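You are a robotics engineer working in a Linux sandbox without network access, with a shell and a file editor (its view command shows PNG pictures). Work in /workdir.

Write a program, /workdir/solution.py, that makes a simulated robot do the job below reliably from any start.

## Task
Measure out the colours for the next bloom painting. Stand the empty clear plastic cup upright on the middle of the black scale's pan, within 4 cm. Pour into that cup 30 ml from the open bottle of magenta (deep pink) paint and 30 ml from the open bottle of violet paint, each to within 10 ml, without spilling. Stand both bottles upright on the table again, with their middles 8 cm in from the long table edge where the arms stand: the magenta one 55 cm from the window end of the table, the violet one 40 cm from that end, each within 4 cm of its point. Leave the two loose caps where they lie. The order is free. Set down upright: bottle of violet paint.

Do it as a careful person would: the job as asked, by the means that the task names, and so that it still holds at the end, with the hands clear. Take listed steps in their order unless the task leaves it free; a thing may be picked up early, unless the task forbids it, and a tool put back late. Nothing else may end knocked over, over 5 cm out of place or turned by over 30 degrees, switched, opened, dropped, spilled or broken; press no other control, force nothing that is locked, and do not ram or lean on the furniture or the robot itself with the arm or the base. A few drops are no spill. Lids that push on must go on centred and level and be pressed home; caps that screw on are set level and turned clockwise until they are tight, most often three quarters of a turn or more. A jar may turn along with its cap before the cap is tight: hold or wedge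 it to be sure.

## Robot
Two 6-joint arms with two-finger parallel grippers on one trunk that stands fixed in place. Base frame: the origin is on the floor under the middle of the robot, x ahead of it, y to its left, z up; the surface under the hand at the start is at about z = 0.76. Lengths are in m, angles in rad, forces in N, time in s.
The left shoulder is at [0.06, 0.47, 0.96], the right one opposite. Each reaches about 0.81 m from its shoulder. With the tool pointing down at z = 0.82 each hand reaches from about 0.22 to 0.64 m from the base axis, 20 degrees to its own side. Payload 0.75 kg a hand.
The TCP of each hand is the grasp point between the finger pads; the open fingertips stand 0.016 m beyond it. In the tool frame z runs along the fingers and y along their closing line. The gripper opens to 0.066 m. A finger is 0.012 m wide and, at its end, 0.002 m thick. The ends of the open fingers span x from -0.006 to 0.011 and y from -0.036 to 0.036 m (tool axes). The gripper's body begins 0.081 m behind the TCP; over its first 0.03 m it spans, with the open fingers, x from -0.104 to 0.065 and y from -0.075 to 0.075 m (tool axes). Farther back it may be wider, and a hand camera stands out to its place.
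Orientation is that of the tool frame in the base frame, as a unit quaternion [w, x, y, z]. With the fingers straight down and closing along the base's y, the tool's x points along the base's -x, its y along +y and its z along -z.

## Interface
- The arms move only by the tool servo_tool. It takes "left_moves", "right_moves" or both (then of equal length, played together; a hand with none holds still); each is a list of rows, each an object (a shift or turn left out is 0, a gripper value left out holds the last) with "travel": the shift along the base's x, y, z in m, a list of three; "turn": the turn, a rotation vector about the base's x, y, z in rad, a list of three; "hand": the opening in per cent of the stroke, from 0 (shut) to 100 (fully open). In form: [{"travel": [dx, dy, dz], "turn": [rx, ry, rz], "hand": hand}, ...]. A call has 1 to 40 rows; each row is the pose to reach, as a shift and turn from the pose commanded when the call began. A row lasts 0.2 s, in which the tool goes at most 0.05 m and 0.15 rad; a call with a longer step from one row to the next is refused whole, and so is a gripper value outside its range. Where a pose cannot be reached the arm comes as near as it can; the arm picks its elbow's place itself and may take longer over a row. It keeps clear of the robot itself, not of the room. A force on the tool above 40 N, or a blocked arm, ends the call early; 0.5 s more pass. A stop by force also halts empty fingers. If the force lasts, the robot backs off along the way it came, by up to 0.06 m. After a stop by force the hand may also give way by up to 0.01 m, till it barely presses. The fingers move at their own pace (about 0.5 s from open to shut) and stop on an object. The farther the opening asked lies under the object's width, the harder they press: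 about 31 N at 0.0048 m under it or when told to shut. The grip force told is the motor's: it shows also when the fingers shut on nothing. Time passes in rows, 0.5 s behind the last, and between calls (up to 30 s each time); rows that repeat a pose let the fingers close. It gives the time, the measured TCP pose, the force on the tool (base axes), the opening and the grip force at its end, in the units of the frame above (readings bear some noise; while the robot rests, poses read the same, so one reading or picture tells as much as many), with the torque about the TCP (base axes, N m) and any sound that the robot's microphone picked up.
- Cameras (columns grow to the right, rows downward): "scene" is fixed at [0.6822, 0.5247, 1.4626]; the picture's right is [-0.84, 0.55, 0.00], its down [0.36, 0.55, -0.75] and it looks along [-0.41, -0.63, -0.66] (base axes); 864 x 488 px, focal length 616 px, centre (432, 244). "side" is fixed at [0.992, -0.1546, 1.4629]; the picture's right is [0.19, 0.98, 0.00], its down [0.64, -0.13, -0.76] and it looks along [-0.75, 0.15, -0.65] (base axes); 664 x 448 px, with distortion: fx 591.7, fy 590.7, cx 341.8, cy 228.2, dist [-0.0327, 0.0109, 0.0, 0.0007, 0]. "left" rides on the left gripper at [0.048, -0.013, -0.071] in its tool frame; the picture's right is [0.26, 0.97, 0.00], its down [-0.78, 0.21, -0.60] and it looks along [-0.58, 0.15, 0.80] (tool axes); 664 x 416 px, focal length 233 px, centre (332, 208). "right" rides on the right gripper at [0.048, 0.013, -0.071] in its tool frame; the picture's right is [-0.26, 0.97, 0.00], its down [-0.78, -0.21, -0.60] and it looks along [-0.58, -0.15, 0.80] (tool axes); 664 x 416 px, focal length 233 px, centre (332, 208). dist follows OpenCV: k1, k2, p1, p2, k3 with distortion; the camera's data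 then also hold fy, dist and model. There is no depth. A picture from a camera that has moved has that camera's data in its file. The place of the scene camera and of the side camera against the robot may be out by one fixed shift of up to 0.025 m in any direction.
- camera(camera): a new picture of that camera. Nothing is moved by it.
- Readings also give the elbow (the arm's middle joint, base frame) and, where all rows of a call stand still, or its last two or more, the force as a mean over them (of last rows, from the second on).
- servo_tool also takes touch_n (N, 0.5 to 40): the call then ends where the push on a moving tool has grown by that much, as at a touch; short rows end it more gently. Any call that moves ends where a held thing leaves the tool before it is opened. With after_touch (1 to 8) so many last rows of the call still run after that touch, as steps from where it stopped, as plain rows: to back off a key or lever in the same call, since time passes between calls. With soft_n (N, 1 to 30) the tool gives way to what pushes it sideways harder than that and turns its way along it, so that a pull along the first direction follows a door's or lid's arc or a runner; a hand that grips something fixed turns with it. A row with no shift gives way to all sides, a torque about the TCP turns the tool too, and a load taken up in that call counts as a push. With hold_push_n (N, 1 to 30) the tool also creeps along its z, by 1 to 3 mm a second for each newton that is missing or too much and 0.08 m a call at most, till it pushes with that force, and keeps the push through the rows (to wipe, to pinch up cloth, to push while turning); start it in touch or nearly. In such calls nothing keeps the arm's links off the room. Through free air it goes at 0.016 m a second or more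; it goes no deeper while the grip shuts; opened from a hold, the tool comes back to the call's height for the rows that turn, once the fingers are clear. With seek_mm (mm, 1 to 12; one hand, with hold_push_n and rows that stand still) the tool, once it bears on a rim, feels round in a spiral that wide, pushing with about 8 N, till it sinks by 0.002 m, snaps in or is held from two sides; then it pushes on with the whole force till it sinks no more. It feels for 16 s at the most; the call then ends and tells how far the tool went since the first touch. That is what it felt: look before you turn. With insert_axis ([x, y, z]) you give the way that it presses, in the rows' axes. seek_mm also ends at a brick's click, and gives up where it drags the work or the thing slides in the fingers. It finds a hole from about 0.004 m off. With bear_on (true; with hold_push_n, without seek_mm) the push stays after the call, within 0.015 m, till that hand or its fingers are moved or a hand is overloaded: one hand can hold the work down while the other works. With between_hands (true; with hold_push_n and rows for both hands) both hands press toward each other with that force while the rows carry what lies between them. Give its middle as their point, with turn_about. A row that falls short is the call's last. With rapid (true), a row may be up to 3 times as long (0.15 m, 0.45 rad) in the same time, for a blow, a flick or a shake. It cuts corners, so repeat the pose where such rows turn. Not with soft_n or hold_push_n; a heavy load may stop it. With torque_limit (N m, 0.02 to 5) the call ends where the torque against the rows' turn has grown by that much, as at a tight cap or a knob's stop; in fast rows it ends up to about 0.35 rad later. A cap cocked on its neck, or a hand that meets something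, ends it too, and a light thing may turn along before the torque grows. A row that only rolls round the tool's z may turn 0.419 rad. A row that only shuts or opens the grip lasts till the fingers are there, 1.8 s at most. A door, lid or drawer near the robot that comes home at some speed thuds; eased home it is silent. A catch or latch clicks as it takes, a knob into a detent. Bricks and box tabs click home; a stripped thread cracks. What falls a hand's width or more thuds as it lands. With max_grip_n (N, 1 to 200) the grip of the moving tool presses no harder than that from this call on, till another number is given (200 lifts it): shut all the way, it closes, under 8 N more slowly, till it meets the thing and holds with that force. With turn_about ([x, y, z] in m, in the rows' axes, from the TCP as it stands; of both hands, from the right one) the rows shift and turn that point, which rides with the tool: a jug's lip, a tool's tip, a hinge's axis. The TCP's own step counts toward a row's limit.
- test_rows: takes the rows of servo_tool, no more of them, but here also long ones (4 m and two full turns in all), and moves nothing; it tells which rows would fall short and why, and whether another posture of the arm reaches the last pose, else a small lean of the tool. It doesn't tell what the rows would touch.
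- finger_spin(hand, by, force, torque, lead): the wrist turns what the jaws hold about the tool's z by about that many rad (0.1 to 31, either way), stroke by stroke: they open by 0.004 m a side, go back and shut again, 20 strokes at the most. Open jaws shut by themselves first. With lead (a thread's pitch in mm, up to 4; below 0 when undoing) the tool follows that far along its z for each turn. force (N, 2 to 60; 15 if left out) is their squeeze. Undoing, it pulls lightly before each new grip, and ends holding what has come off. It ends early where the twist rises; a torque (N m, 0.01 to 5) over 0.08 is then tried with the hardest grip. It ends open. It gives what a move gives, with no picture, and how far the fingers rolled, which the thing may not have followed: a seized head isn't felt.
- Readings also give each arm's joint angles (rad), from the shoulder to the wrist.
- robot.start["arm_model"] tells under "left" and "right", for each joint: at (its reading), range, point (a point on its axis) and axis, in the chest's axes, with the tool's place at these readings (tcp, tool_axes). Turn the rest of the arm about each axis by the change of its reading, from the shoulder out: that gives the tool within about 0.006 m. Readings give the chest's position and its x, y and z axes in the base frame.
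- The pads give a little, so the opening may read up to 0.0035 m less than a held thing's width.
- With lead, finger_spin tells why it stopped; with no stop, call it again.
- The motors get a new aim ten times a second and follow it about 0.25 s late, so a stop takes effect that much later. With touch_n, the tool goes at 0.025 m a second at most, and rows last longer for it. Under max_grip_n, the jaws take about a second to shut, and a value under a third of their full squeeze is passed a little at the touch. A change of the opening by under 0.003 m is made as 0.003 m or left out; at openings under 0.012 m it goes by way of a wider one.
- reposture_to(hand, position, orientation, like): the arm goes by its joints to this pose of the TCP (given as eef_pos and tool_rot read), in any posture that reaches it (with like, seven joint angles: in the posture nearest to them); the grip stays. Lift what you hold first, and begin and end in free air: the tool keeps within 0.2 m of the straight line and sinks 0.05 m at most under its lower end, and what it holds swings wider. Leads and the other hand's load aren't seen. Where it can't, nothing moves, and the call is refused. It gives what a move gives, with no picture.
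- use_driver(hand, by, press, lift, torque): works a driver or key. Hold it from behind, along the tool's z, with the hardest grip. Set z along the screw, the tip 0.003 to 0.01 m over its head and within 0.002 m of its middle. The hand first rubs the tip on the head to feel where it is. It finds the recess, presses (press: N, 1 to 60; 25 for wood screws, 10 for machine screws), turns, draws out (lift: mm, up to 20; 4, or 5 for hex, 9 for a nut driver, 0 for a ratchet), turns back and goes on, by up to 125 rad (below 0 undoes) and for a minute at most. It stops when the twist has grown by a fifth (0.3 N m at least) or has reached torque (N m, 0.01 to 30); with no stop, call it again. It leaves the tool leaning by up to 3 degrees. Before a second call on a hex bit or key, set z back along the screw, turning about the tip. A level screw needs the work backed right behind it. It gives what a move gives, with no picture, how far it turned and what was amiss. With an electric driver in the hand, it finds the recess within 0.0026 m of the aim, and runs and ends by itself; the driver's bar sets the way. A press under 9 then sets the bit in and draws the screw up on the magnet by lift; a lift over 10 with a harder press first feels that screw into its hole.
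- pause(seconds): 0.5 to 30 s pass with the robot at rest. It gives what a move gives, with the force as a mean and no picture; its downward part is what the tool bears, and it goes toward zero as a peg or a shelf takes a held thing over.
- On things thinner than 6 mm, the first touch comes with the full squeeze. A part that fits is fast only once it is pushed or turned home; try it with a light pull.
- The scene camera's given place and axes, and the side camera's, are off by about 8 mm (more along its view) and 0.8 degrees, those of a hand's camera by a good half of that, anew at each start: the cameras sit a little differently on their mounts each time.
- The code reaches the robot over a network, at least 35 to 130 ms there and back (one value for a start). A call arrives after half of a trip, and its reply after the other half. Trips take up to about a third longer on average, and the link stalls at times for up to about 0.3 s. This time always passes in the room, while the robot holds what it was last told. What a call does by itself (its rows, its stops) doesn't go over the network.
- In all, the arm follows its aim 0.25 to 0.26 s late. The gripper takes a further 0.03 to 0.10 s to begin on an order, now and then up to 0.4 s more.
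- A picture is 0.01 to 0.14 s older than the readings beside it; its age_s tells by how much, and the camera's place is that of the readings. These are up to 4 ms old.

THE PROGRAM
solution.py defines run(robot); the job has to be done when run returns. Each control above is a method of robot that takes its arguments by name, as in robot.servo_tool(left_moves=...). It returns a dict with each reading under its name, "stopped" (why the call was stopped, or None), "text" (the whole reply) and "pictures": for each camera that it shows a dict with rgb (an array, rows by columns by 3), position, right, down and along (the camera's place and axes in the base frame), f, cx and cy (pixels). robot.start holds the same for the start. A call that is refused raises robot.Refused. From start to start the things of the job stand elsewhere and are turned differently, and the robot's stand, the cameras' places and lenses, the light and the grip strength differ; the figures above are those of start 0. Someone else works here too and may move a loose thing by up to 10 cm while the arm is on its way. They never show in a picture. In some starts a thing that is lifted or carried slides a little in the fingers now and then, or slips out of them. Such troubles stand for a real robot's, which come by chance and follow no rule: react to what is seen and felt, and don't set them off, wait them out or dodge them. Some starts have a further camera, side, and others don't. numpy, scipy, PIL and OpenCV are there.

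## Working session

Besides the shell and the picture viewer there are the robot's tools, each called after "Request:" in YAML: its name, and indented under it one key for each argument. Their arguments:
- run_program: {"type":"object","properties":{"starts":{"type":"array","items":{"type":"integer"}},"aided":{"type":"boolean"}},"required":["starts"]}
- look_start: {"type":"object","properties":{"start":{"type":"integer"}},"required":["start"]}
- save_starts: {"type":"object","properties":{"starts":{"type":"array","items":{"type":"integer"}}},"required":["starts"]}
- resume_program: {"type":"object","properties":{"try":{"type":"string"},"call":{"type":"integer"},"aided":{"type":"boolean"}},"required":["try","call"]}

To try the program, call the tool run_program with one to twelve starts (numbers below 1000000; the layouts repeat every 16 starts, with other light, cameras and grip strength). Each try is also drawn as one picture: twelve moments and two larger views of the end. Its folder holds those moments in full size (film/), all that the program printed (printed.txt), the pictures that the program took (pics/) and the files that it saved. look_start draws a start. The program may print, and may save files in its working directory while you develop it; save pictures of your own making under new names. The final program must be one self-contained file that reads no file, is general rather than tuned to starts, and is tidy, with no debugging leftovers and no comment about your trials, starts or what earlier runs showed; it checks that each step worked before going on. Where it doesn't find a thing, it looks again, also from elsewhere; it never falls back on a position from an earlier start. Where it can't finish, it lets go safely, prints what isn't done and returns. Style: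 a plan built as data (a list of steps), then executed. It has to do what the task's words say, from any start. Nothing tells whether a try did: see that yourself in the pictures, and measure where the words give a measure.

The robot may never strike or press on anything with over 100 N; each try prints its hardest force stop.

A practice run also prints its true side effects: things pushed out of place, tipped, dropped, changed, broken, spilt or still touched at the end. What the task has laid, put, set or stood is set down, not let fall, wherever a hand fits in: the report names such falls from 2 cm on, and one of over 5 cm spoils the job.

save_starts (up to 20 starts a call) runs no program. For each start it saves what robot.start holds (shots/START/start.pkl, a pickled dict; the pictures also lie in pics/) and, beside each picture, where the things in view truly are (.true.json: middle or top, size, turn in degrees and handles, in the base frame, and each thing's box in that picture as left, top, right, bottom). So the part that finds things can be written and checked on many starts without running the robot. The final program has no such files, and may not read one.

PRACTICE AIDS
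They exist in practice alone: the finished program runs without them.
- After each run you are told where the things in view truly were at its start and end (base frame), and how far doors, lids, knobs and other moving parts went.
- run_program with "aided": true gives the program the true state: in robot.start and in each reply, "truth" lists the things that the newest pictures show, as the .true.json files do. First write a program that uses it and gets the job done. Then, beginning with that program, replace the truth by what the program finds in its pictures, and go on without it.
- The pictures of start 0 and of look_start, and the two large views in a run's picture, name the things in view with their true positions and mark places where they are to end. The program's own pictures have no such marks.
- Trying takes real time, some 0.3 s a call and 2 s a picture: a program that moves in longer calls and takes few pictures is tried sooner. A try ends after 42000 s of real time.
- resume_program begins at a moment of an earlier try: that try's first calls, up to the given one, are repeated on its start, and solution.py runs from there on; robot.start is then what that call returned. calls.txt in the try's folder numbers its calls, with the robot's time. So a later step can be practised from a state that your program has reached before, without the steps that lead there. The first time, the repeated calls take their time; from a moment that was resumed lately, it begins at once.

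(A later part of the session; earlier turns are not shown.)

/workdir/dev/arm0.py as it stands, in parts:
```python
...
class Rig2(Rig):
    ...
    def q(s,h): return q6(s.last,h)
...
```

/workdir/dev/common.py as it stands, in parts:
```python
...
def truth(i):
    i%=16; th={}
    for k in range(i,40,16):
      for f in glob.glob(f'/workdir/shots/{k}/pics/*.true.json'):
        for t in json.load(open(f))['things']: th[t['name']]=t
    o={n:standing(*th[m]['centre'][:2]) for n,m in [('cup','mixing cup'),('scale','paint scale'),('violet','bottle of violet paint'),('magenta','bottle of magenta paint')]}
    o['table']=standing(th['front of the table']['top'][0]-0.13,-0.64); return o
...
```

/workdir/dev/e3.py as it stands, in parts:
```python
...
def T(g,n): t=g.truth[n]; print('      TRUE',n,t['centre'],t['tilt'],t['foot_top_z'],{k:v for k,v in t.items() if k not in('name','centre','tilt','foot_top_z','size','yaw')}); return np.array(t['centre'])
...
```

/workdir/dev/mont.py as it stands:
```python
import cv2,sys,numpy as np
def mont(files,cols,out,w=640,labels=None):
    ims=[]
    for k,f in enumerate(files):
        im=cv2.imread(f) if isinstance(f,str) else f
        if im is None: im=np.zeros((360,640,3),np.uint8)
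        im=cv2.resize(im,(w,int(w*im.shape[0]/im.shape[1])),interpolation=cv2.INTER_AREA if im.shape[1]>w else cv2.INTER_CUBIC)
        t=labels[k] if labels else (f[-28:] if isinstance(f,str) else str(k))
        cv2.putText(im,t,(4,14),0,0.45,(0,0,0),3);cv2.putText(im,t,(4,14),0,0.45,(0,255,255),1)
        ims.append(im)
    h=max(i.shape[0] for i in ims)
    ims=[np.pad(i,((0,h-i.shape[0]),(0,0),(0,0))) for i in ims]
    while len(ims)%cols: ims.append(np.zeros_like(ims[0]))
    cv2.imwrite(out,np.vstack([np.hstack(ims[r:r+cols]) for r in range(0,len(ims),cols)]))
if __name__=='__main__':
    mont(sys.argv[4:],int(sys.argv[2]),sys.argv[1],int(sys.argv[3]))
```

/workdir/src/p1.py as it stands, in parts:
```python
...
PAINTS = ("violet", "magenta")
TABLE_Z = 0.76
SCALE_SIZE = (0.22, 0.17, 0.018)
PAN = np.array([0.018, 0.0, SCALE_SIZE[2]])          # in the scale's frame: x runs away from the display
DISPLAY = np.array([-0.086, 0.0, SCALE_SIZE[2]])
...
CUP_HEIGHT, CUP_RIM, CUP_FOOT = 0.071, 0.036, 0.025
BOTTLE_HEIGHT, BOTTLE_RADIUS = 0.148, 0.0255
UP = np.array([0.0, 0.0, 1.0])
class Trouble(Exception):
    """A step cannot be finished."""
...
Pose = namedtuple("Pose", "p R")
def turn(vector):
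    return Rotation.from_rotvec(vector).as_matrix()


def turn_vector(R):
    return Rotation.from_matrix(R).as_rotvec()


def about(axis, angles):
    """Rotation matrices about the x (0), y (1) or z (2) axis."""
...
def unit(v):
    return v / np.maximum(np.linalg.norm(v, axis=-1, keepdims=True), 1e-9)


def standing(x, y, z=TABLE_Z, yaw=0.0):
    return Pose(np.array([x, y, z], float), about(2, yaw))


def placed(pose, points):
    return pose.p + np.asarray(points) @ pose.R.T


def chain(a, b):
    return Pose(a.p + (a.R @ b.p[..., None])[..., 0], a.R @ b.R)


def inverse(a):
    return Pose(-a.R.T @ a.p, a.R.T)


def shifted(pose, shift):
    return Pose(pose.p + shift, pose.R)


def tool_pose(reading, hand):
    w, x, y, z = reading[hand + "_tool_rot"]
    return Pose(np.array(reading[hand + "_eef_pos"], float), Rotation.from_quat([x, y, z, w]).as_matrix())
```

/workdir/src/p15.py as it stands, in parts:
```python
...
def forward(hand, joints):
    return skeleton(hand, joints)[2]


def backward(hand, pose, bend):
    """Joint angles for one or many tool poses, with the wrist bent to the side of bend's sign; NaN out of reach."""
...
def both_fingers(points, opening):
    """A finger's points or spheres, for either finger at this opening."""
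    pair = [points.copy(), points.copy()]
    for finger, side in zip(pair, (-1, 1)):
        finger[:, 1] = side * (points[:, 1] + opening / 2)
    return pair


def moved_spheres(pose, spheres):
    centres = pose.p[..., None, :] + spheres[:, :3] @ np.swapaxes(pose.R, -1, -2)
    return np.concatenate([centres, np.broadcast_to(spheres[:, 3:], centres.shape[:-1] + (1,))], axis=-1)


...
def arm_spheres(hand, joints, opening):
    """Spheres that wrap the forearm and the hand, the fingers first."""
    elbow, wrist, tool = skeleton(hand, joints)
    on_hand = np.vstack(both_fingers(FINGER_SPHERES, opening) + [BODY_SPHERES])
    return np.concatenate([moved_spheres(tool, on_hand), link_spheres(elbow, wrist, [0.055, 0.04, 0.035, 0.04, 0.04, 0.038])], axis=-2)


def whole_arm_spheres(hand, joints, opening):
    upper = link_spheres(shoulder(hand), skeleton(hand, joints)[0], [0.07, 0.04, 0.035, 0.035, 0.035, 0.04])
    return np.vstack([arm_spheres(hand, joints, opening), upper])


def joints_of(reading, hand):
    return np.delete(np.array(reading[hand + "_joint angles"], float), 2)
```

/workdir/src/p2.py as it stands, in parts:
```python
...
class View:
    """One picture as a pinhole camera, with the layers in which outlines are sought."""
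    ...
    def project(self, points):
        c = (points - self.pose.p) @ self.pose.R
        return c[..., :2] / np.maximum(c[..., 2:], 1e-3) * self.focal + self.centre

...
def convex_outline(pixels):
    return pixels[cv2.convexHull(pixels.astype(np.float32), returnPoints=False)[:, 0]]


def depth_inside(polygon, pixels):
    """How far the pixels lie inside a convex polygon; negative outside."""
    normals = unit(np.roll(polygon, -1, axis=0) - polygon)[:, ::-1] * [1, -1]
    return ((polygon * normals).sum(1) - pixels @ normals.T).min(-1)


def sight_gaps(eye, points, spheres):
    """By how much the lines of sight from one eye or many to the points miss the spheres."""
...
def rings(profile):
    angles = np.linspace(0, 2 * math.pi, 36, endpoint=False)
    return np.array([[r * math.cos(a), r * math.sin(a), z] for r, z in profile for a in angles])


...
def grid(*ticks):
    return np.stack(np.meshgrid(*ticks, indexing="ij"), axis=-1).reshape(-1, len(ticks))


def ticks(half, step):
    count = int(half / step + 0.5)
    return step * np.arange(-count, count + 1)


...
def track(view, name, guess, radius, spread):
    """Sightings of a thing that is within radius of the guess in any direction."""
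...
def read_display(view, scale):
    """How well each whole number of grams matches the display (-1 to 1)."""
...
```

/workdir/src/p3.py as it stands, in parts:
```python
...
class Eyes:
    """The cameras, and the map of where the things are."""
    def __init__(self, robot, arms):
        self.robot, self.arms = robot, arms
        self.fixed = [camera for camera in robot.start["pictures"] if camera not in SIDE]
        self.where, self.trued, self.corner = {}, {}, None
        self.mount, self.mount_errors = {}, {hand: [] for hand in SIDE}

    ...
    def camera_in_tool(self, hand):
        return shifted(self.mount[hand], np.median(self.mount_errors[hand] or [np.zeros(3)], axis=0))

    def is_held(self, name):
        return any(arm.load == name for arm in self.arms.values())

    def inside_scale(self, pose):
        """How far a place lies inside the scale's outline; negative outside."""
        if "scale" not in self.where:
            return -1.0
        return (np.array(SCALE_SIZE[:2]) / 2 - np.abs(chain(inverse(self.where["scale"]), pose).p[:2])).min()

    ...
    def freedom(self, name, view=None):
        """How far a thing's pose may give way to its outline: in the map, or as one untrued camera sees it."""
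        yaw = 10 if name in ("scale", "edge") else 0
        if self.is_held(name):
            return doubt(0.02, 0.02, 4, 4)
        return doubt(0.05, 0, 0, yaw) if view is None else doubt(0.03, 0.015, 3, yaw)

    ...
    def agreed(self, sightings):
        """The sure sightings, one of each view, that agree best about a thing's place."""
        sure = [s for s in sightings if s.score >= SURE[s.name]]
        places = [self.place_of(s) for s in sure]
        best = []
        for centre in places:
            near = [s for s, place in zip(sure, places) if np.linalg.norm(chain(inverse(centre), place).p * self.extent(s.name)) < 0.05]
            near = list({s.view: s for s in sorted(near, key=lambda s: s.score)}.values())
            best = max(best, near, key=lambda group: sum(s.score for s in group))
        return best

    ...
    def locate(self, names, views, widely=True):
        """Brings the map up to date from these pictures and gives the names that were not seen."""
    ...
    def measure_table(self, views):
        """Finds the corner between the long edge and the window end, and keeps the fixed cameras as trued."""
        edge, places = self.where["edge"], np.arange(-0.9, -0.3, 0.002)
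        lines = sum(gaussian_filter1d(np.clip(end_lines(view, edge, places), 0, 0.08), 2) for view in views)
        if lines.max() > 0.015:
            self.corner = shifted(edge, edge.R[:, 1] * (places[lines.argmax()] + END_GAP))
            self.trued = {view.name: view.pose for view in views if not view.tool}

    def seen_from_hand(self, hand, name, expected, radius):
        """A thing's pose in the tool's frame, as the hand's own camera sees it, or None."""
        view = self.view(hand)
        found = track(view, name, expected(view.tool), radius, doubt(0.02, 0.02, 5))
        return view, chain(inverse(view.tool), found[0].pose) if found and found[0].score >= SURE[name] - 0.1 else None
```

```bash
cd /workdir; sed -i 's/key=lambda group: sum(s.score for s in group))/key=lambda group: sum(s.score - SURE[s.name] + 0.02 for s in group))/' src/p3.py
cat > src/p4.py <<'E'


# ----------------------------------------------------------- moving the arms

FRICTION = np.array([0.007, 0.020, 0.008, 0.004, 0.005, 0.006])     # rad by which a moving joint trails its order
STRAIGHT_WRIST = 0.3                                 # nearer to straight than this, the servo cannot steer the wrist


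def between(a, b, shares):
    shares = np.asarray(shares)[:, None]
    return Pose(a.p + shares * (b.p - a.p), turn(shares * turn_vector(b.R @ a.R.T)) @ a.R)


def distance_and_angle(a, b):
    return np.linalg.norm(b.p - a.p, axis=-1), np.linalg.norm(turn_vector(b.R @ np.swapaxes(a.R, -1, -2)), axis=-1)


class Arm:
    """One arm, steered by its joint angles with allowance for their friction and sag."""

    def __init__(self, robot, hand, readings):
        self.robot, self.hand, self.readings = robot, hand, readings
        self.order = self.goal = self.joints
        self.lead, self.sag = np.zeros(6), np.array([0, 0.003, 0.02, 0, 0, 0])
        self.load, self.grasp = None, None           # the name of the thing held, and its pose in the tool's frame

    @property
    def joints(self):
        return joints_of(self.readings, self.hand)

    @property
    def pose(self):
        return tool_pose(self.readings, self.hand)

    @property
    def opening(self):
        return self.readings[self.hand + "_opening"]

    def spheres(self):
        return whole_arm_spheres(self.hand, self.joints, self.opening)

    def call(self, control, **arguments):
        try:
            reply = control(**arguments)
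        except self.robot.Refused as refusal:
            raise Trouble(f"the {self.hand} arm refused a move: {refusal}")
        self.readings.update(reply)
        if reply["stopped"] or "out of reach" in reply["text"]:
            self.order = self.goal = self.joints
            raise Trouble(f"the {self.hand} arm stopped short: {reply['stopped'] or 'out of reach'}")

    def send(self, orders, opening=None, limits=(0.045, 0.14), **options):
        """Plays the joint orders as rows of the servo, splitting any step that is too long for one row."""
        steps = [self.order]
        for order in orders:
            distance, angle = distance_and_angle(forward(self.hand, steps[-1]), forward(self.hand, order))
            steps += list(np.linspace(steps[-1], order, int(max(distance / limits[0], angle / limits[1])) + 2)[1:])
        for first in range(1, len(steps), 40):
            base, poses = forward(self.hand, self.order), forward(self.hand, np.array(steps[first:first + 40]))
            rows = [{"travel": (p - base.p).tolist(), "turn": turn_vector(R @ base.R.T).tolist()} for p, R in zip(*poses)]
            if opening is not None:
                rows[0]["hand"] = opening
            self.order = steps[first:first + 40][-1]
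            self.call(self.robot.servo_tool, **{self.hand + "_moves": rows}, **options)

    def order_for(self, joints):
        self.lead = np.clip(self.lead + (joints - self.goal) / 0.002, -1, 1)
        self.goal = joints
        return joints - self.sag + FRICTION * self.lead

    def follow(self, path, pace=1.0, opening=None):
        """Eases along a path of joint angles that begins where the arm is; pace 1 is 0.04 m or 0.12 rad a row at most."""
        if not np.isfinite(path).all() or np.abs(np.diff(path, axis=0)).max() > 1:
            raise Trouble(f"the {self.hand} arm cannot follow the way")
        distance, angle = distance_and_angle(forward(self.hand, path[:-1]), forward(self.hand, path[1:]))
        lengths = np.max([distance / 0.04, angle / 0.12, np.abs(np.diff(path, axis=0)).max(1) / 0.2], axis=0) / pace
        run = np.concatenate([[0], np.cumsum(lengths + 1e-9)])
        count = int(run[-1]) + 4
        at = np.cumsum(np.minimum(np.minimum(np.arange(1, count + 1), np.arange(count, 0, -1)), 4))
        self.goal = path[0]
        rows = np.column_stack([np.interp(at / at[-1] * run[-1], run, joint) for joint in path.T])
        self.send([self.order_for(joints) for joints in rows], opening)
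        self.sag += np.clip(0.7 * (self.joints - self.goal), -0.025, 0.025) * (np.abs(self.lead) > 0.99)

    def swing(self, target, opening=None):
        """Takes the empty hand to the target angles along a straight line of the joints."""
        start = self.joints
        if start[4] * target[4] < 0:
            shares = np.clip((np.sign(start[4]) * STRAIGHT_WRIST * np.array([1, -1]) - start[4]) / (target[4] - start[4]), 0, 1)
            before, after = start + shares[:, None] * (target - start)
            self.follow(np.linspace(start, before, 20), opening=opening)
            self.reposture(after)
        self.follow(np.linspace(self.joints, target, 20), opening=opening)

    def reposture(self, joints):
        self.order = self.order_for(joints)
        pose = forward(self.hand, self.order)
        self.call(self.robot.reposture_to, hand=self.hand, position=pose.p.tolist(),
                  orientation=np.roll(Rotation.from_matrix(pose.R).as_quat(), 1).tolist(), like=np.insert(self.order, 2, 0).tolist())

    def line(self, target, pace=0.4):
        self.follow(backward(self.hand, between(self.pose, target, np.linspace(0, 1, 20)), self.joints[4]), pace)

    def reach(self, target, pace=0.4):
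        """Goes straight to the target and makes good what friction leaves over."""
        for _ in range(3):
            self.line(target, pace)
            distance, angle = distance_and_angle(self.pose, target)
            if distance < 0.005 and angle < 0.035:
                break

    def roll(self, angle):
        """Turns the hand about its own axis with the last joint alone."""
        self.send([self.order_for(self.goal + np.eye(6)[5] * SIDE[self.hand] * angle)], limits=(0.045, 0.4))

    def grip(self, opening, force=200):
        self.send([self.order] * 3, opening, max_grip_n=force)

    def touch_down(self, height):
        """Lowers the load, which hangs about that high, till the arm stays behind its goal because the load bears."""
        self.line(shifted(self.pose, -UP * max(height - 0.012, 0.004)), 0.25)
        start, lags = forward(self.hand, self.goal), []
        for depth in np.arange(0, 0.06, 0.004):
            goal = backward(self.hand, shifted(start, -UP * depth), self.joints[4])
            if depth:
                self.send([self.order_for(goal)])
            lags.append(self.pose.p[2] - forward(self.hand, goal).p[2])
            if lags[-1] > min(min(lags), 0.003) + 0.007:
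                return
        raise Trouble(f"the {self.load} found nothing to stand on")


# ------------------------------------------------------------------ planning

LOW_THINGS, CLUTTER = 0.02, 0.055                    # heights over the table: scale and caps, tools that lie about
LOAD_SPHERES = {"cup": np.array([[0, 0, 0.028, 0.034], [0, 0, 0.052, 0.038]]),
                **{paint: np.array([[0, 0, 0.024, 0.029], [0, 0, 0.06, 0.027], [0, 0, 0.098, 0.028], [0, 0, 0.135, 0.017]]) for paint in PAINTS}}
Room = namedtuple("Room", "floor wall posts spheres")


def gaps(room, spheres):
    """How far each sphere stays from everything in the room."""
    x, y, z, radius = np.moveaxis(spheres, -1, 0)
    beside = np.hypot(x[..., None] - room.posts[:, 0], y[..., None] - room.posts[:, 1]) - room.posts[:, 2]
    posts = np.hypot(np.maximum(beside, 0), np.maximum(z[..., None] - room.posts[:, 3], 0)).min(-1)
    others = (np.linalg.norm(spheres[..., None, :3] - room.spheres[:, :3], axis=-1) - room.spheres[:, 3]).min(-1, initial=1.0)
    platform = np.hypot(np.maximum(x - PLATFORM_FRONT, 0), np.maximum(z - PLATFORM_TOP, 0))
    return np.min([z - room.floor, y - room.wall, posts, others - 0.01, platform], axis=0) - radius


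def margins(hand, joints, room, opening, load=None, may_straighten=False):
    """How much is to spare in each respect at each posture: 1 is plenty and 0 is nothing."""
    spheres = arm_spheres(hand, joints, opening)
    if load is not None:
        spheres = np.concatenate([spheres, moved_spheres(forward(hand, joints), load)], axis=-2)
    bend = np.abs(joints[..., 4:5])
    parts = [(gaps(room, spheres) - 0.005) / 0.035, np.minimum(joints - JOINT_LOW, JOINT_HIGH - joints) / 0.3 - 0.2,
             (joints[..., 2:3] - 0.55) / 0.4, (1.85 - bend) / 0.3, (bend - STRAIGHT_WRIST) / 0.3 + 2 * may_straighten]
    return np.nan_to_num(np.concatenate(parts, axis=-1), nan=-9)


def strain(spare):
    """How awkward each posture is; 100 and more where it cannot be taken."""
    return (np.clip(1 - spare, 0, None) ** 2).sum(-1) + 100 * (spare.min(-1) < 0)


def easiest_way(ways, spare_of):
    """Of paths of joint angles that share their ends, the one that is short and has most to spare."""
    best, least = None, math.inf
    for way in ways:
        steps = np.linalg.norm(np.diff(way, axis=0) * [1.5, 1.5, 1.2, 0.5, 0.7, 0.4], axis=1)
        if steps.max() < 0.5 and steps.sum() < least:
            spare = spare_of(way)
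            cost = (steps * (1 + strain(np.maximum(spare, 0))[1:])).sum()
            if cost < least and (spare >= np.minimum(np.minimum(spare[0], spare[-1]) - 0.1, 0)).all():
                best, least = way, cost
    return best


def swing_way(arm, target, room):
    """A way for the empty hand: straight lines of the joints, by one point between."""
    start, random = arm.joints, np.random.default_rng(0)
    middles = (start + target) / 2 + random.normal(size=(200, 6)) * np.linspace(0, 0.7, 200)[:, None] * [0.6, 0.6, 0.6, 1, 1, 1]
    middles = [q for q in middles if abs(q[4]) > STRAIGHT_WRIST + 0.1] + [start + share * (target - start) for share in (0.02, 0.98)]
    ways = [np.vstack([np.linspace(start, q, 20), np.linspace(q, target, 20)[1:]]) for q in middles[::-1]]
    way = easiest_way(ways, lambda way: margins(arm.hand, way, room, FULL_OPENING, may_straighten=True))
    if way is None:
        raise Trouble(f"there is no free way for the {arm.hand} hand")
    return [target] if np.abs(way[19] - np.linspace(start, target, 51)).max(1).min() < 0.08 else [way[19], target]


def carry_way(arm, target, room):
    """A way for the loaded hand: straight lines of the tool by one pose between, with the load never tipped far."""
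    start, random, shares = arm.pose, np.random.default_rng(0), np.linspace(0, 1, 20)
    halfway = between(start, target, [0.5])
    ways = []
    for spread in np.linspace(0, 1, 200):
        shift = random.normal(size=3) * spread * 0.09
        middle = Pose(halfway.p[0] + [shift[0], shift[1], abs(shift[2])], about(2, random.normal() * spread * 0.7) @ halfway.R[0])
        legs = Pose(*map(np.concatenate, zip(between(start, middle, shares), between(middle, target, shares[1:]))))
        uprightness = (legs.R @ arm.grasp.R)[:, 2, 2]
        if uprightness.min() > min(uprightness[0], uprightness[-1]) - 0.02:
            ways.append(backward(arm.hand, legs, arm.joints[4]))
    load = moved_spheres(arm.grasp, LOAD_SPHERES[arm.load])
    way = easiest_way(ways, lambda way: margins(arm.hand, way, room, arm.opening, load))
    if way is None:
        raise Trouble(f"there is no free way to carry the {arm.load}")
    return way


def pointing(yaw, pitch):
    """The tool's axes when it points that way, pitched down, with the fingers side by side."""
    return about(2, yaw) @ about(1, pitch) @ WRIST_TO_TOOL
E
cat > src/p5.py <<'E'


# ---------------------------------------------------------------- the steps

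# Holds are tool poses in the thing's frame, each with a cost. Bend is the side to which the wrist is bent.
# The hand looks from each standoff before it closes in.
Grip = namedtuple("Grip", "holds bend opening force widths standoffs lift")
CUP_WALL = Pose(np.array([0.032, 0, 0.055]), about(1, math.radians(8)) @ pointing(math.pi / 2, math.pi / 2))
CUP_GRIP = Grip([(CUP_WALL, 0), (Pose(CUP_WALL.p, CUP_WALL.R @ about(2, math.pi)), 0)],
                1, 60, 10, (0.0012, 0.012), (0.1, 0.058), 0.085)
BOTTLE_GRIP = Grip([(Pose(np.array([0, 0, 0.082]), pointing(0, math.radians(pitch))), cost) for pitch, cost in ((26, 0), (34, 0.5), (42, 2))],
                   -1, 100, 200, (0.04, 0.056), (0.095, 0.045), 0.09)
GRIPS = {"cup": CUP_GRIP, **{paint: BOTTLE_GRIP for paint in PAINTS}}
SPINS = np.radians(np.arange(0, 360, 7.5))
LOOKOUTS = [(0.28, 0.21, 1.1, 88), (0.3, 0.34, 1.08, 80), (0.34, 0.13, 1.1, 75)]      # x, y to the arm's own side, z, pitch

MOUTH = np.array([0, 0, BOTTLE_HEIGHT])
MOUTH_OVER_RIM, MOUTH_SHORT = 0.045, 0.006           # where the mouth of a level bottle is held, from the middle of the rim
POISED, FIRST_TILT, LAST_TILT = np.radians([45, 62, 118])


def spun(pose, spins):
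    """The pose turned about the vertical through its own origin by each of the angles."""
    return Pose(np.broadcast_to(pose.p, np.shape(spins) + (3,)), about(2, spins) @ pose.R)


def backed(pose, distance):
    return Pose(pose.p - distance * pose.R[..., 2], pose.R)


def rolled(pose, angle):
    return Pose(pose.p, pose.R @ about(2, angle))


def righted(pose):
    """The least turn that brings the pose's z upright, applied to its axes."""
    axis = np.cross(pose.R[:, 2], UP)
    return turn(unit(axis) * math.atan2(np.linalg.norm(axis), pose.R[2, 2])) @ pose.R


def tilt_of(pose):
    return math.acos(np.clip(pose.R[2, 2], -1, 1))


class Job:
    """What is known and done so far, and the steps that a plan can name."""

    def __init__(self, robot):
        self.robot, self.readings = robot, dict(robot.start)
        self.arms = {hand: Arm(robot, hand, self.readings) for hand in SIDE}
        self.eyes = Eyes(robot, self.arms)
        self.where = self.eyes.where
        self.poured = dict.fromkeys(PAINTS, 0.0)
        self.lookout = 0

    def room(self, arm, without=(), floor=CLUTTER):
        """What an arm has to keep clear of."""
        sizes = {"cup": (CUP_RIM, CUP_HEIGHT), **{paint: (BOTTLE_RADIUS, BOTTLE_HEIGHT) for paint in PAINTS}}
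        posts = [[*self.where[name].p[:2], radius, self.where[name].p[2] + height] for name, (radius, height) in sizes.items()
                 if name in self.where and name not in without and not self.eyes.is_held(name)]
        other = self.other(arm)
        spheres = other.spheres()
        if other.load:
            spheres = np.vstack([spheres, moved_spheres(chain(other.pose, other.grasp), LOAD_SPHERES[other.load])])
        wall = self.eyes.corner.p[1] + 0.04 if self.eyes.corner else -1.0
        return Room(TABLE_Z + floor, wall, np.vstack([ROBOT_POSTS] + posts), spheres)

    def other(self, arm):
        return self.arms["left" if arm.hand == "right" else "right"]

    def holder(self, name):
        return next(arm for arm in self.arms.values() if arm.load == name)

    def travel(self, arm, target, opening):
        for joints in swing_way(arm, target, self.room(arm)):
            arm.swing(joints, opening)

    def retire(self, arm):
        x, y, z, pitch = LOOKOUTS[self.lookout % len(LOOKOUTS)]
        target = backward(arm.hand, Pose(np.array([x, -SIDE[arm.hand] * y, z]), pointing(0, math.radians(pitch))), 1)
        if np.abs(arm.joints - target).max() > 0.1 or arm.opening < 0.9 * FULL_OPENING:
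            self.travel(arm, target, 100)

    def goal(self, name):
        """Where a thing is to stand; a bottle leaves a finger's breadth to the scale."""
        if name == "cup":
            return standing(*placed(self.where["scale"], PAN))
        spot = placed(self.eyes.corner, [FROM_EDGE, FROM_END[name], 0])
        spots = spot + grid(ticks(0.015, 0.003), ticks(0.015, 0.003), [0])
        crowding = [max(self.eyes.inside_scale(standing(*p)) + BOTTLE_RADIUS + 0.03, 0) for p in spots]
        return standing(*spots[np.argmin(2 * np.array(crowding) + np.linalg.norm(spots - spot, axis=1))])

    def in_place(self, name):
        return np.linalg.norm((self.where[name].p - self.goal(name).p)[:2]) < PLACE_TOLERANCE

    # Looking round

    def survey(self, _=None):
        """Finds the things and the table's corner, from other lookouts if need be."""
        names = missing = ["scale", "magenta", "violet", "cup", "edge"]
        if not self.eyes.mount:
            for hand in SIDE:
                self.eyes.view(hand)
        for _ in LOOKOUTS:
            for arm in self.arms.values():
                self.retire(arm)
            views = [self.eyes.view(camera) for camera in self.eyes.fixed + list(SIDE)]
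            unseen = self.eyes.locate(names, views)
            missing = [name for name in missing if name in unseen]
            if not self.eyes.corner and "edge" not in unseen and "scale" not in unseen:
                self.eyes.measure_table(views)
            if self.eyes.corner and set(missing) <= {"edge"}:
                return
            self.lookout += 1
        raise Trouble("cannot see the " + (", ".join(missing) or "window end of the table"))

    # Taking and setting down

    def stances(self, arm, name, place, hold, spins):
        """The strain of having the hand on a thing at this place, backed off from it and lifted, for each spin."""
        grip = GRIPS[name]
        at = chain(spun(place, spins), hold)
        poses = [at, backed(at, grip.standoffs[0] / 2), backed(at, grip.standoffs[0]), shifted(at, UP * grip.lift)]
        room = self.room(arm, [name], LOW_THINGS if name != "cup" else 0)._replace(spheres=np.zeros((0, 4)))
        opening = FULL_OPENING * grip.opening / 100
        return np.mean([strain(margins(arm.hand, backward(arm.hand, pose, grip.bend), room, opening)) for pose in poses], axis=0)

    def choose_hold(self, name):
        """The arm and the hold with which a thing is best taken, and later set down."""
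        choices = []
        for arm in self.arms.values():
            for hold, cost in GRIPS[name].holds:
                taking = self.stances(arm, name, self.where[name], hold, SPINS)
                setting = self.stances(arm, name, self.goal(name), hold, SPINS)
                joints = [backward(arm.hand, chain(spun(place, SPINS), hold), GRIPS[name].bend) for place in (self.where[name], self.goal(name))]
                turning = np.nan_to_num(np.abs(joints[0][:, None] - joints[1])[..., 3:].sum(-1))
                costs = cost + taking + (setting + 0.2 * turning).min(1) + 0.1 * np.nan_to_num(np.abs(joints[0][:, 3::2]).sum(1))
                choices.append((costs.min(), arm, chain(standing(0, 0, 0, SPINS[costs.argmin()]), hold)))
        cost, arm, hold = min(choices, key=lambda choice: choice[0])
        if cost >= 25:
            raise Trouble(f"no hand can get at the {name}")
        return arm, hold

    def pick(self, name):
        grip, (arm, hold) = GRIPS[name], self.choose_hold(name)
        thing = self.where[name]
        self.retire(self.other(arm))
        self.travel(arm, backward(arm.hand, backed(chain(thing, hold), grip.standoffs[0]), grip.bend), grip.opening)
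        standoffs = list(grip.standoffs) + [0]
        for _ in range(len(standoffs) + 5):
            _, seen = self.eyes.seen_from_hand(arm.hand, name, lambda tool: thing, 0.035 if standoffs[0] == grip.standoffs[0] else 0.02)
            if seen is None:
                arm.line(backed(arm.pose, grip.standoffs[0] - standoffs[0] + 0.01))
                raise Trouble(f"the {name} is not where it was")
            thing = chain(arm.pose, seen)
            miss = chain(inverse(arm.pose), backed(chain(thing, hold), standoffs[0])).p
            if (np.abs(miss) < (0.03 if standoffs[0] == grip.standoffs[0] else np.array([0.008, 0.005, 0.008]))).all():
                standoffs.pop(0)
                if not standoffs:
                    break
            arm.reach(backed(chain(thing, hold), standoffs[0]))
        else:
            arm.line(backed(arm.pose, grip.standoffs[0] - standoffs[0] + 0.01))
            raise Trouble(f"the hand does not line up with the {name}")
        arm.load, arm.grasp = name, inverse(hold)
        arm.grip(0, grip.force)
        self.check_hold(arm)
        arm.line(shifted(arm.pose, UP * grip.lift))
        self.check_hold(arm)

    def check_hold(self, arm):
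        """Makes sure that the load is still between the fingers, and notes how it lies there now."""
        name, (narrowest, widest) = arm.load, GRIPS[arm.load].widths
        if not narrowest < arm.opening < widest:
            arm.load = None
            raise Trouble(f"the {name} is not between the fingers")
        view, seen = self.eyes.seen_from_hand(arm.hand, name, lambda tool: chain(tool, arm.grasp), 0.02)
        arm.grasp = seen or arm.grasp
        return view

    def sight_load(self, arm, names=()):
        """The load's true pose, from all cameras that see it."""
        views = [self.check_hold(arm)] + [self.eyes.view(camera) for camera in self.eyes.fixed + [self.other(arm).hand]]
        self.where[arm.load] = chain(arm.pose, arm.grasp)
        unseen = self.eyes.locate(["scale", *names, arm.load], views)
        return self.where[arm.load], unseen

    def shift_load(self, arm, now, wanted):
        """Moves the hand so that its load, now truly at one pose, comes to the other."""
        arm.reach(chain(chain(wanted, inverse(now)), arm.pose))

    def place(self, name):
        arm, grip = self.holder(name), GRIPS[name]
        self.retire(self.other(arm))
        hold, goal = inverse(arm.grasp), self.goal(name)
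        targets = chain(spun(shifted(goal, UP * grip.lift), SPINS), hold)
        turning = np.nan_to_num(np.abs(backward(arm.hand, targets, grip.bend) - arm.joints)[:, 3:].sum(1))
        best = np.argmin(self.stances(arm, name, goal, hold, SPINS) + 0.2 * turning)
        arm.follow(carry_way(arm, Pose(targets.p[best], targets.R[best]), self.room(arm)), 0.6)
        now, _ = self.sight_load(arm)
        self.shift_load(arm, now, Pose(self.goal(name).p + UP * 0.03, righted(now)))
        now, _ = self.sight_load(arm)
        goal = self.goal(name)
        if np.linalg.norm((now.p - goal.p)[:2]) > 0.008 or tilt_of(now) > 0.05:
            wanted = Pose(goal.p + UP * 0.02, righted(now))
            self.shift_load(arm, now, wanted)
            now = wanted
        arm.touch_down(now.p[2] - goal.p[2])
        self.where[name] = standing(*now.p[:2], goal.p[2])
        self.release(arm)

    def release(self, arm):
        grip, arm.load = GRIPS[arm.load], None
        arm.grip(grip.opening)
        arm.line(backed(arm.pose, grip.standoffs[0]))

    # Pouring

    def pouring_pose(self, grasp, axes, roll):
        """The tool's pose, before it rolls, from which that roll brings the mouth over the cup."""
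        level = axes @ about(2, roll)
        way = unit((level @ grasp.R[:, 2]) * [1, 1, 0])
        mouth = self.where["cup"].p + UP * (CUP_HEIGHT + MOUTH_OVER_RIM) - MOUTH_SHORT * way
        return Pose(mouth - level @ placed(grasp, MOUTH), axes)

    @staticmethod
    def roll_for(grasp, axes, sense, tilt):
        """The roll from these axes, in that sense, at which the bottle is tipped that far."""
        rolls = sense * np.radians(np.arange(0, 150))
        return np.interp(tilt, np.maximum.accumulate(np.arccos((axes @ about(2, rolls) @ grasp.R)[:, 2, 2])), rolls)

    def choose_pour(self, arm):
        """The axes and the sense of roll for the pour, and the joint angles from which the other hand watches."""
        room, choices = self.room(arm, floor=LOW_THINGS)._replace(spheres=np.zeros((0, 4))), []
        for yaw, pitch, sense in grid(SPINS, np.radians([0, 10]), [-1, 1]):
            axes = pointing(yaw, pitch)
            rolls = self.roll_for(arm.grasp, axes, sense, np.array([POISED, FIRST_TILT, math.pi / 2, LAST_TILT]))
            joints = backward(arm.hand, rolled(self.pouring_pose(arm.grasp, axes, rolls[2]), rolls), -1)
            if np.abs(np.diff(joints, axis=0)).max() < 1:
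                cost = strain(margins(arm.hand, joints, room, arm.opening)).mean() + (sense == SIDE[arm.hand])
                choices.append((cost + 0.1 * np.abs(joints[0] - arm.joints)[3:].sum(), axes, sense, joints))
        for cost, axes, sense, joints in sorted(choices, key=lambda choice: choice[0])[:8]:
            watch = self.choose_watch(arm, joints) if cost < 25 else None
            if watch is not None:
                return axes, sense, watch
        raise Trouble(f"there is no way to pour the {arm.load} and watch the scale")

    def choose_watch(self, pourer, postures):
        """Joint angles at which the other hand's camera sees the display, the cup and the bottle."""
        arm, scale, random, count = self.other(pourer), self.where["scale"], np.random.default_rng(self.lookout), 12000
        bottles = chain(forward(pourer.hand, postures), pourer.grasp)
        level = Pose(bottles.p[2], bottles.R[2])
        display = placed(scale, DISPLAY + grid([-0.013, 0.013], [-0.031, 0.031], [0]))
        cup = placed(self.where["cup"], rings([(CUP_FOOT, 0), (CUP_RIM, CUP_HEIGHT)])[::12])
        bottle = placed(level, [[0, 0, z] for z in (BOTTLE_HEIGHT, 0.13, 0.11, 0.04, 0.01)])
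        points = np.vstack([display, cup, bottle, placed(scale, grid([-0.1, 0.1], [-0.08, 0.08], [PAN[2]]))])
        weights = np.repeat([2, 0.5, 1, 0.4], [4, 6, 5, 4])

        focus = (display.mean(0) + 2 * bottle[0]) / 3
        bearing, rise, reach, twist = random.uniform([0, 0.35, 0.2, 0], [2 * math.pi, 1.2, 0.36, 2 * math.pi], (count, 4)).T
        toward = about(2, bearing) @ about(1, rise) @ WRIST_TO_TOOL @ about(2, twist)
        axes = toward @ about(0, random.uniform(-0.7, -0.1, count)) @ about(1, random.uniform(-0.6, 0.6, count))
        camera = Pose(focus - reach[:, None] * toward[..., 2], axes)
        mount = self.eyes.camera_in_tool(arm.hand)
        joints = backward(arm.hand, chain(camera, inverse(mount)), 1)

        lens = View(arm.hand, self.robot.start["pictures"][arm.hand])
        lens.pose = standing(0, 0, 0)
        pixels = lens.project((points - camera.p[:, None]) @ camera.R)
        clear = np.minimum(pixels, lens.size - pixels).min(-1)
        for hull in both_fingers(FINGER_HULL, 0):
            clear = np.minimum(clear, -depth_inside(convex_outline(lens.project(placed(inverse(mount), hull))), pixels))
        fair = np.flatnonzero((clear[:, :4].min(1) > 25) & (joints > JOINT_LOW).all(1) & (joints < JOINT_HIGH).all(1))
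        eyes, joints, clear = camera.p[fair], joints[fair], clear[fair]

        hands = arm_spheres(pourer.hand, postures[[0, 2]], pourer.opening).reshape(-1, 4)
        loads = moved_spheres(bottles, LOAD_SPHERES[pourer.load]).reshape(-1, 4)
        standers = [moved_spheres(self.where[name], LOAD_SPHERES[name]) for name in PAINTS if name != pourer.load]
        open_view = sight_gaps(eyes, points, np.vstack([hands[len(hands) // 2:]] + standers))
        open_view[:, :4] = sight_gaps(eyes, display, np.vstack([hands, loads, moved_spheres(self.where["cup"], LOAD_SPHERES["cup"])] + standers))
        unseen = (1 - np.clip(clear / 40, 0, 1) * np.clip(open_view / 0.02 + 0.2, 0, 1)) @ weights
        sight = eyes - display.mean(0)
        coarseness = (sight ** 2).sum(1) / np.maximum(sight[:, 2], 0.01)
        room = self.room(arm)._replace(spheres=np.vstack([hands, loads]) + [0, 0, 0, 0.02])
        costs = unseen + 6 * coarseness + strain(margins(arm.hand, joints, room, 0)) + 0.15 * np.abs(joints - arm.joints).sum(1)
        costs += 100 * (open_view[:, :4].min(1) < 0.008)
        return joints[costs.argmin()] if costs.min(initial=100) < 100 else None

    def pour(self, name):
        arm = self.holder(name)
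        watcher = self.other(arm)
        self.check_cup([self.eyes.view(camera) for camera in self.eyes.fixed + [watcher.hand]])
        axes, sense, watch = self.choose_pour(arm)
        self.travel(watcher, watch, 0)
        self.check_cup([self.eyes.view(camera) for camera in self.eyes.fixed + [watcher.hand]])
        self.check_hold(arm)

        def stance(tilt):
            pose = self.pouring_pose(arm.grasp, axes, self.roll_for(arm.grasp, axes, sense, math.pi / 2))
            return rolled(pose, self.roll_for(arm.grasp, axes, sense, tilt))

        arm.follow(carry_way(arm, shifted(stance(POISED), UP * 0.03), self.room(arm)), 0.6)
        for tilt in [POISED] + [FIRST_TILT] * 5:
            now, unseen = self.sight_load(arm, ["cup"])
            if unseen or not self.in_place("cup"):
                raise Trouble("cannot see the bottle over the cup")
            wanted = chain(stance(tilt), arm.grasp)
            miss = placed(wanted, MOUTH) - placed(now, MOUTH)
            if tilt == FIRST_TILT and np.linalg.norm(miss) < 0.007:
                break
            self.shift_load(arm, now, chain(stance(FIRST_TILT), arm.grasp))
        else:
            raise Trouble("the bottle does not come to rest over the cup")
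        self.dose(arm, sense, tilt_of(now))
        arm.line(shifted(stance(POISED), UP * 0.03 + arm.pose.p - stance(POISED).p))

    def check_cup(self, views):
        if self.eyes.locate(["scale", "cup"], views) or not self.in_place("cup"):
            raise Trouble("the cup is not on the middle of the pan")

    def weigh(self, watcher):
        view = self.eyes.view(watcher.hand)
        if self.display is None:
            found = track(view, "scale", self.where["scale"], 0.03, self.eyes.freedom("scale", view))
            self.display = found[0].pose
        matches = read_display(view, self.display)
        return int(matches.argmax()), matches.max()

    def dose(self, arm, sense, tilt):
        watcher, self.display = self.other(arm), None
        first, _ = self.weigh(watcher)
        start = tilt
        while tilt < LAST_TILT:
            grams, match = self.weigh(watcher)
            print("   tilt", round(math.degrees(tilt), 1), grams, round(match, 2), self.readings["time_s"])
            if grams > first + 1:
                break
            step = math.radians(2)
            arm.roll(sense * step / 0.9)
            tilt += step
        history, step = [grams], 0
        while grams < first + 27:
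            grams, match = self.weigh(watcher)
            history.append(grams)
            if len(history) > 8 and history[-1] - history[-8] < 2:
                print("   stalled", history)
                arm.roll(sense * math.radians(1.5))
                tilt += math.radians(1.5) * 0.9
                print("   tilt", round(math.degrees(tilt), 1), self.readings["time_s"])
                history = [grams]
                if tilt > LAST_TILT:
                    break
        print("   flow", history)
        arm.roll(-sense * 0.39)
        print("   back", self.readings["time_s"], [self.weigh(watcher)[0] for _ in range(5)])
        self.readings.update(self.robot.pause(seconds=2))
        self.poured[arm.load] = self.weigh(watcher)[0] - first
        print("   poured", self.poured)


# ------------------------------------------------------------------ the plan

def make_plan(job):
    """The steps that are still to be done."""
    plan = []
    if not job.in_place("cup"):
        plan += [("pick", "cup"), ("place", "cup")]
    for paint in PAINTS:
        if job.poured[paint] < 20:
            plan += [("pick", paint), ("pour", paint), ("place", paint)]
        elif not job.in_place(paint):
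            plan += [("pick", paint), ("place", paint)]
    return plan


def run(robot):
    job = Job(robot)
    for _ in range(2):
        job.survey()
        plan = make_plan(job)
        if not plan:
            print("Done.")
            return
        for action, name in plan:
            getattr(job, action)(name)
E
python3 - <<'E'
s=open('/workdir/src/p1.py').read()
s=s.replace('TABLE_Z = 0.76\n','''FROM_EDGE, FROM_END = 0.08, {"magenta": 0.55, "violet": 0.40}
PLACE_TOLERANCE = 0.022                              # a thing farther than this from its place is set down anew
TABLE_Z = 0.76
''',1)
open('/workdir/src/p1.py','w').write(s)
E
cat > dev/t10.py <<'E'
# offline planner test with a perfect kinematic robot
exec(open('/workdir/dev/common.py').read())
def setq(j,h,q):
    t=forward(h,q); j.readings[h+'_joint angles']=np.insert(q,2,0); j.readings[h+'_eef_pos']=t.p; j.readings[h+'_tool_rot']=np.roll(Rotation.from_matrix(t.R).as_quat(),1)
def follow(self,path,pace=1,opening=None):
    if not np.isfinite(path).all() or np.abs(np.diff(path,axis=0)).max()>1: raise Trouble('follow')
    setq(J,self.hand,path[-1]); self.goal=path[-1]
    if opening is not None: J.readings[self.hand+'_opening']=opening*.00066
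Arm.follow=follow; Arm.reposture=lambda s,q:setq(J,s.hand,q)
def grip(s,o,f=0): J.readings[s.hand+'_opening']=o*.00066 if o else (.003 if s.load=='cup' else .05)
Arm.grip=grip
Arm.touch_down=lambda s,h:s.line(shifted(s.pose,-UP*h))
class FR:
    def __init__(s,i): s.start=start(i)
def trial(i,seed=None,verbose=True):
    global J
    J=Job(FR(i)); T=truth(i); J.where.update({k:v for k,v in T.items() if k!='table'}); J.eyes.corner=T['table']; log=[]
    if seed is not None:
        r=np.random.default_rng(seed)
        for _ in range(999):
            n=r.choice(['cup','violet','magenta']); a=r.uniform(0,6.3); p=shifted(T[n],r.uniform(.04,.1)*np.array([np.cos(a),np.sin(a),0]))
            if p.p[0]>T['table'].p[0]+.03 and J.eyes.inside_scale(p)<-.04 and all(np.linalg.norm(p.p-T[m].p)>.075 for m in('cup','violet','magenta') if m!=n): break
        J.where[n]=p; log.append(f'moved {n} {p.p[:2]}')
    for h in SIDE: J.eyes.mount[h]=chain(inverse(tool_pose(J.readings,h)),View(h,J.robot.start['pictures'][h]).pose)
    J.eyes.view=lambda c:None; J.eyes.locate=lambda *a:[]
    J.eyes.seen_from_hand=lambda h,n,e,r:(None,chain(inverse(J.arms[h].pose),e(J.arms[h].pose)))
    def dose(arm,sense,tilt): J.poured[arm.load]=30; w=J.other(arm); log.append(f'   pour q {arm.joints.round(2)} yaw {np.degrees(np.arctan2(*arm.pose.R[1::-1,2])):.0f} sense {sense} watch {(w.pose.p-J.where["cup"].p).round(2)} {w.joints.round(1)}')
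    J.dose=dose
    og=J.release
    def rel(arm): log.append(f'   set {arm.load} q {arm.joints.round(2)} yaw {np.degrees(np.arctan2(*arm.pose.R[1::-1,2])):.0f} min margin {margins(arm.hand,arm.joints,J.room(arm,floor=0),.066).min():.2f}'); og(arm)
    J.release=rel
    t0=time.time()
    try:
        for a in J.arms.values(): J.retire(a)
        for a,n in make_plan(J):
            log.append(a+' '+n); getattr(J,a)(n)
            if a=='pick': arm=J.holder(n); log[-1]+=f' {arm.hand} q {arm.joints.round(2)} yaw {np.degrees(np.arctan2(*arm.pose.R[1::-1,2])):.0f} pitch {-np.degrees(np.arcsin(arm.pose.R[2,2])):.0f}'
        for a in J.arms.values(): J.retire(a)
        if verbose: print(i,round(time.time()-t0,1),'\n  '+'\n  '.join(l for l in log if not l.startswith(('place','pour'))))
    except Trouble as e: print(i,seed,'FAIL',e,log[0],log[-1])
if __name__=='__main__':
  if sys.argv[1]=='r':
    for s in range(int(sys.argv[2]),int(sys.argv[3])): trial(s%16,s,False)
  else:
    for i in map(int,sys.argv[2:]): trial(i,None,sys.argv[1]=='v')
E
export OMP_NUM_THREADS=1 OPENBLAS_NUM_THREADS=1; python3 dev/t10.py v 0 1 2 4 5 15
```

```text
0 None FAIL there is no way to pour the violet and watch the scale pick cup left q [ 0.68  0.74  0.97 -0.14  1.42 -0.08] yaw 45 pitch 82 pour violet
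1 None FAIL there is no way to pour the violet and watch the scale pick cup left q [ 0.72  0.11  2.   -0.16  1.01 -0.11] yaw 37 pitch 82 pour violet
2 None FAIL there is no way to pour the violet and watch the scale pick cup left q [ 0.71  0.38  1.59 -0.15  1.16 -0.01] yaw 45 pitch 82 pour violet
4 None FAIL there is no way to pour the violet and watch the scale pick cup left q [0.47 0.4  1.56 0.15 1.17 0.02] yaw -113 pitch 82 pour violet
5 None FAIL there is no way to pour the violet and watch the scale pick cup left q [ 0.57  0.44  1.5  -0.14  1.14 -0.43] yaw 30 pitch 82 pour violet
15 None FAIL there is no way to pour the violet and watch the scale pick cup left q [0.25 0.3  1.72 0.15 1.07 0.31] yaw -83 pitch 82 pour violet
```

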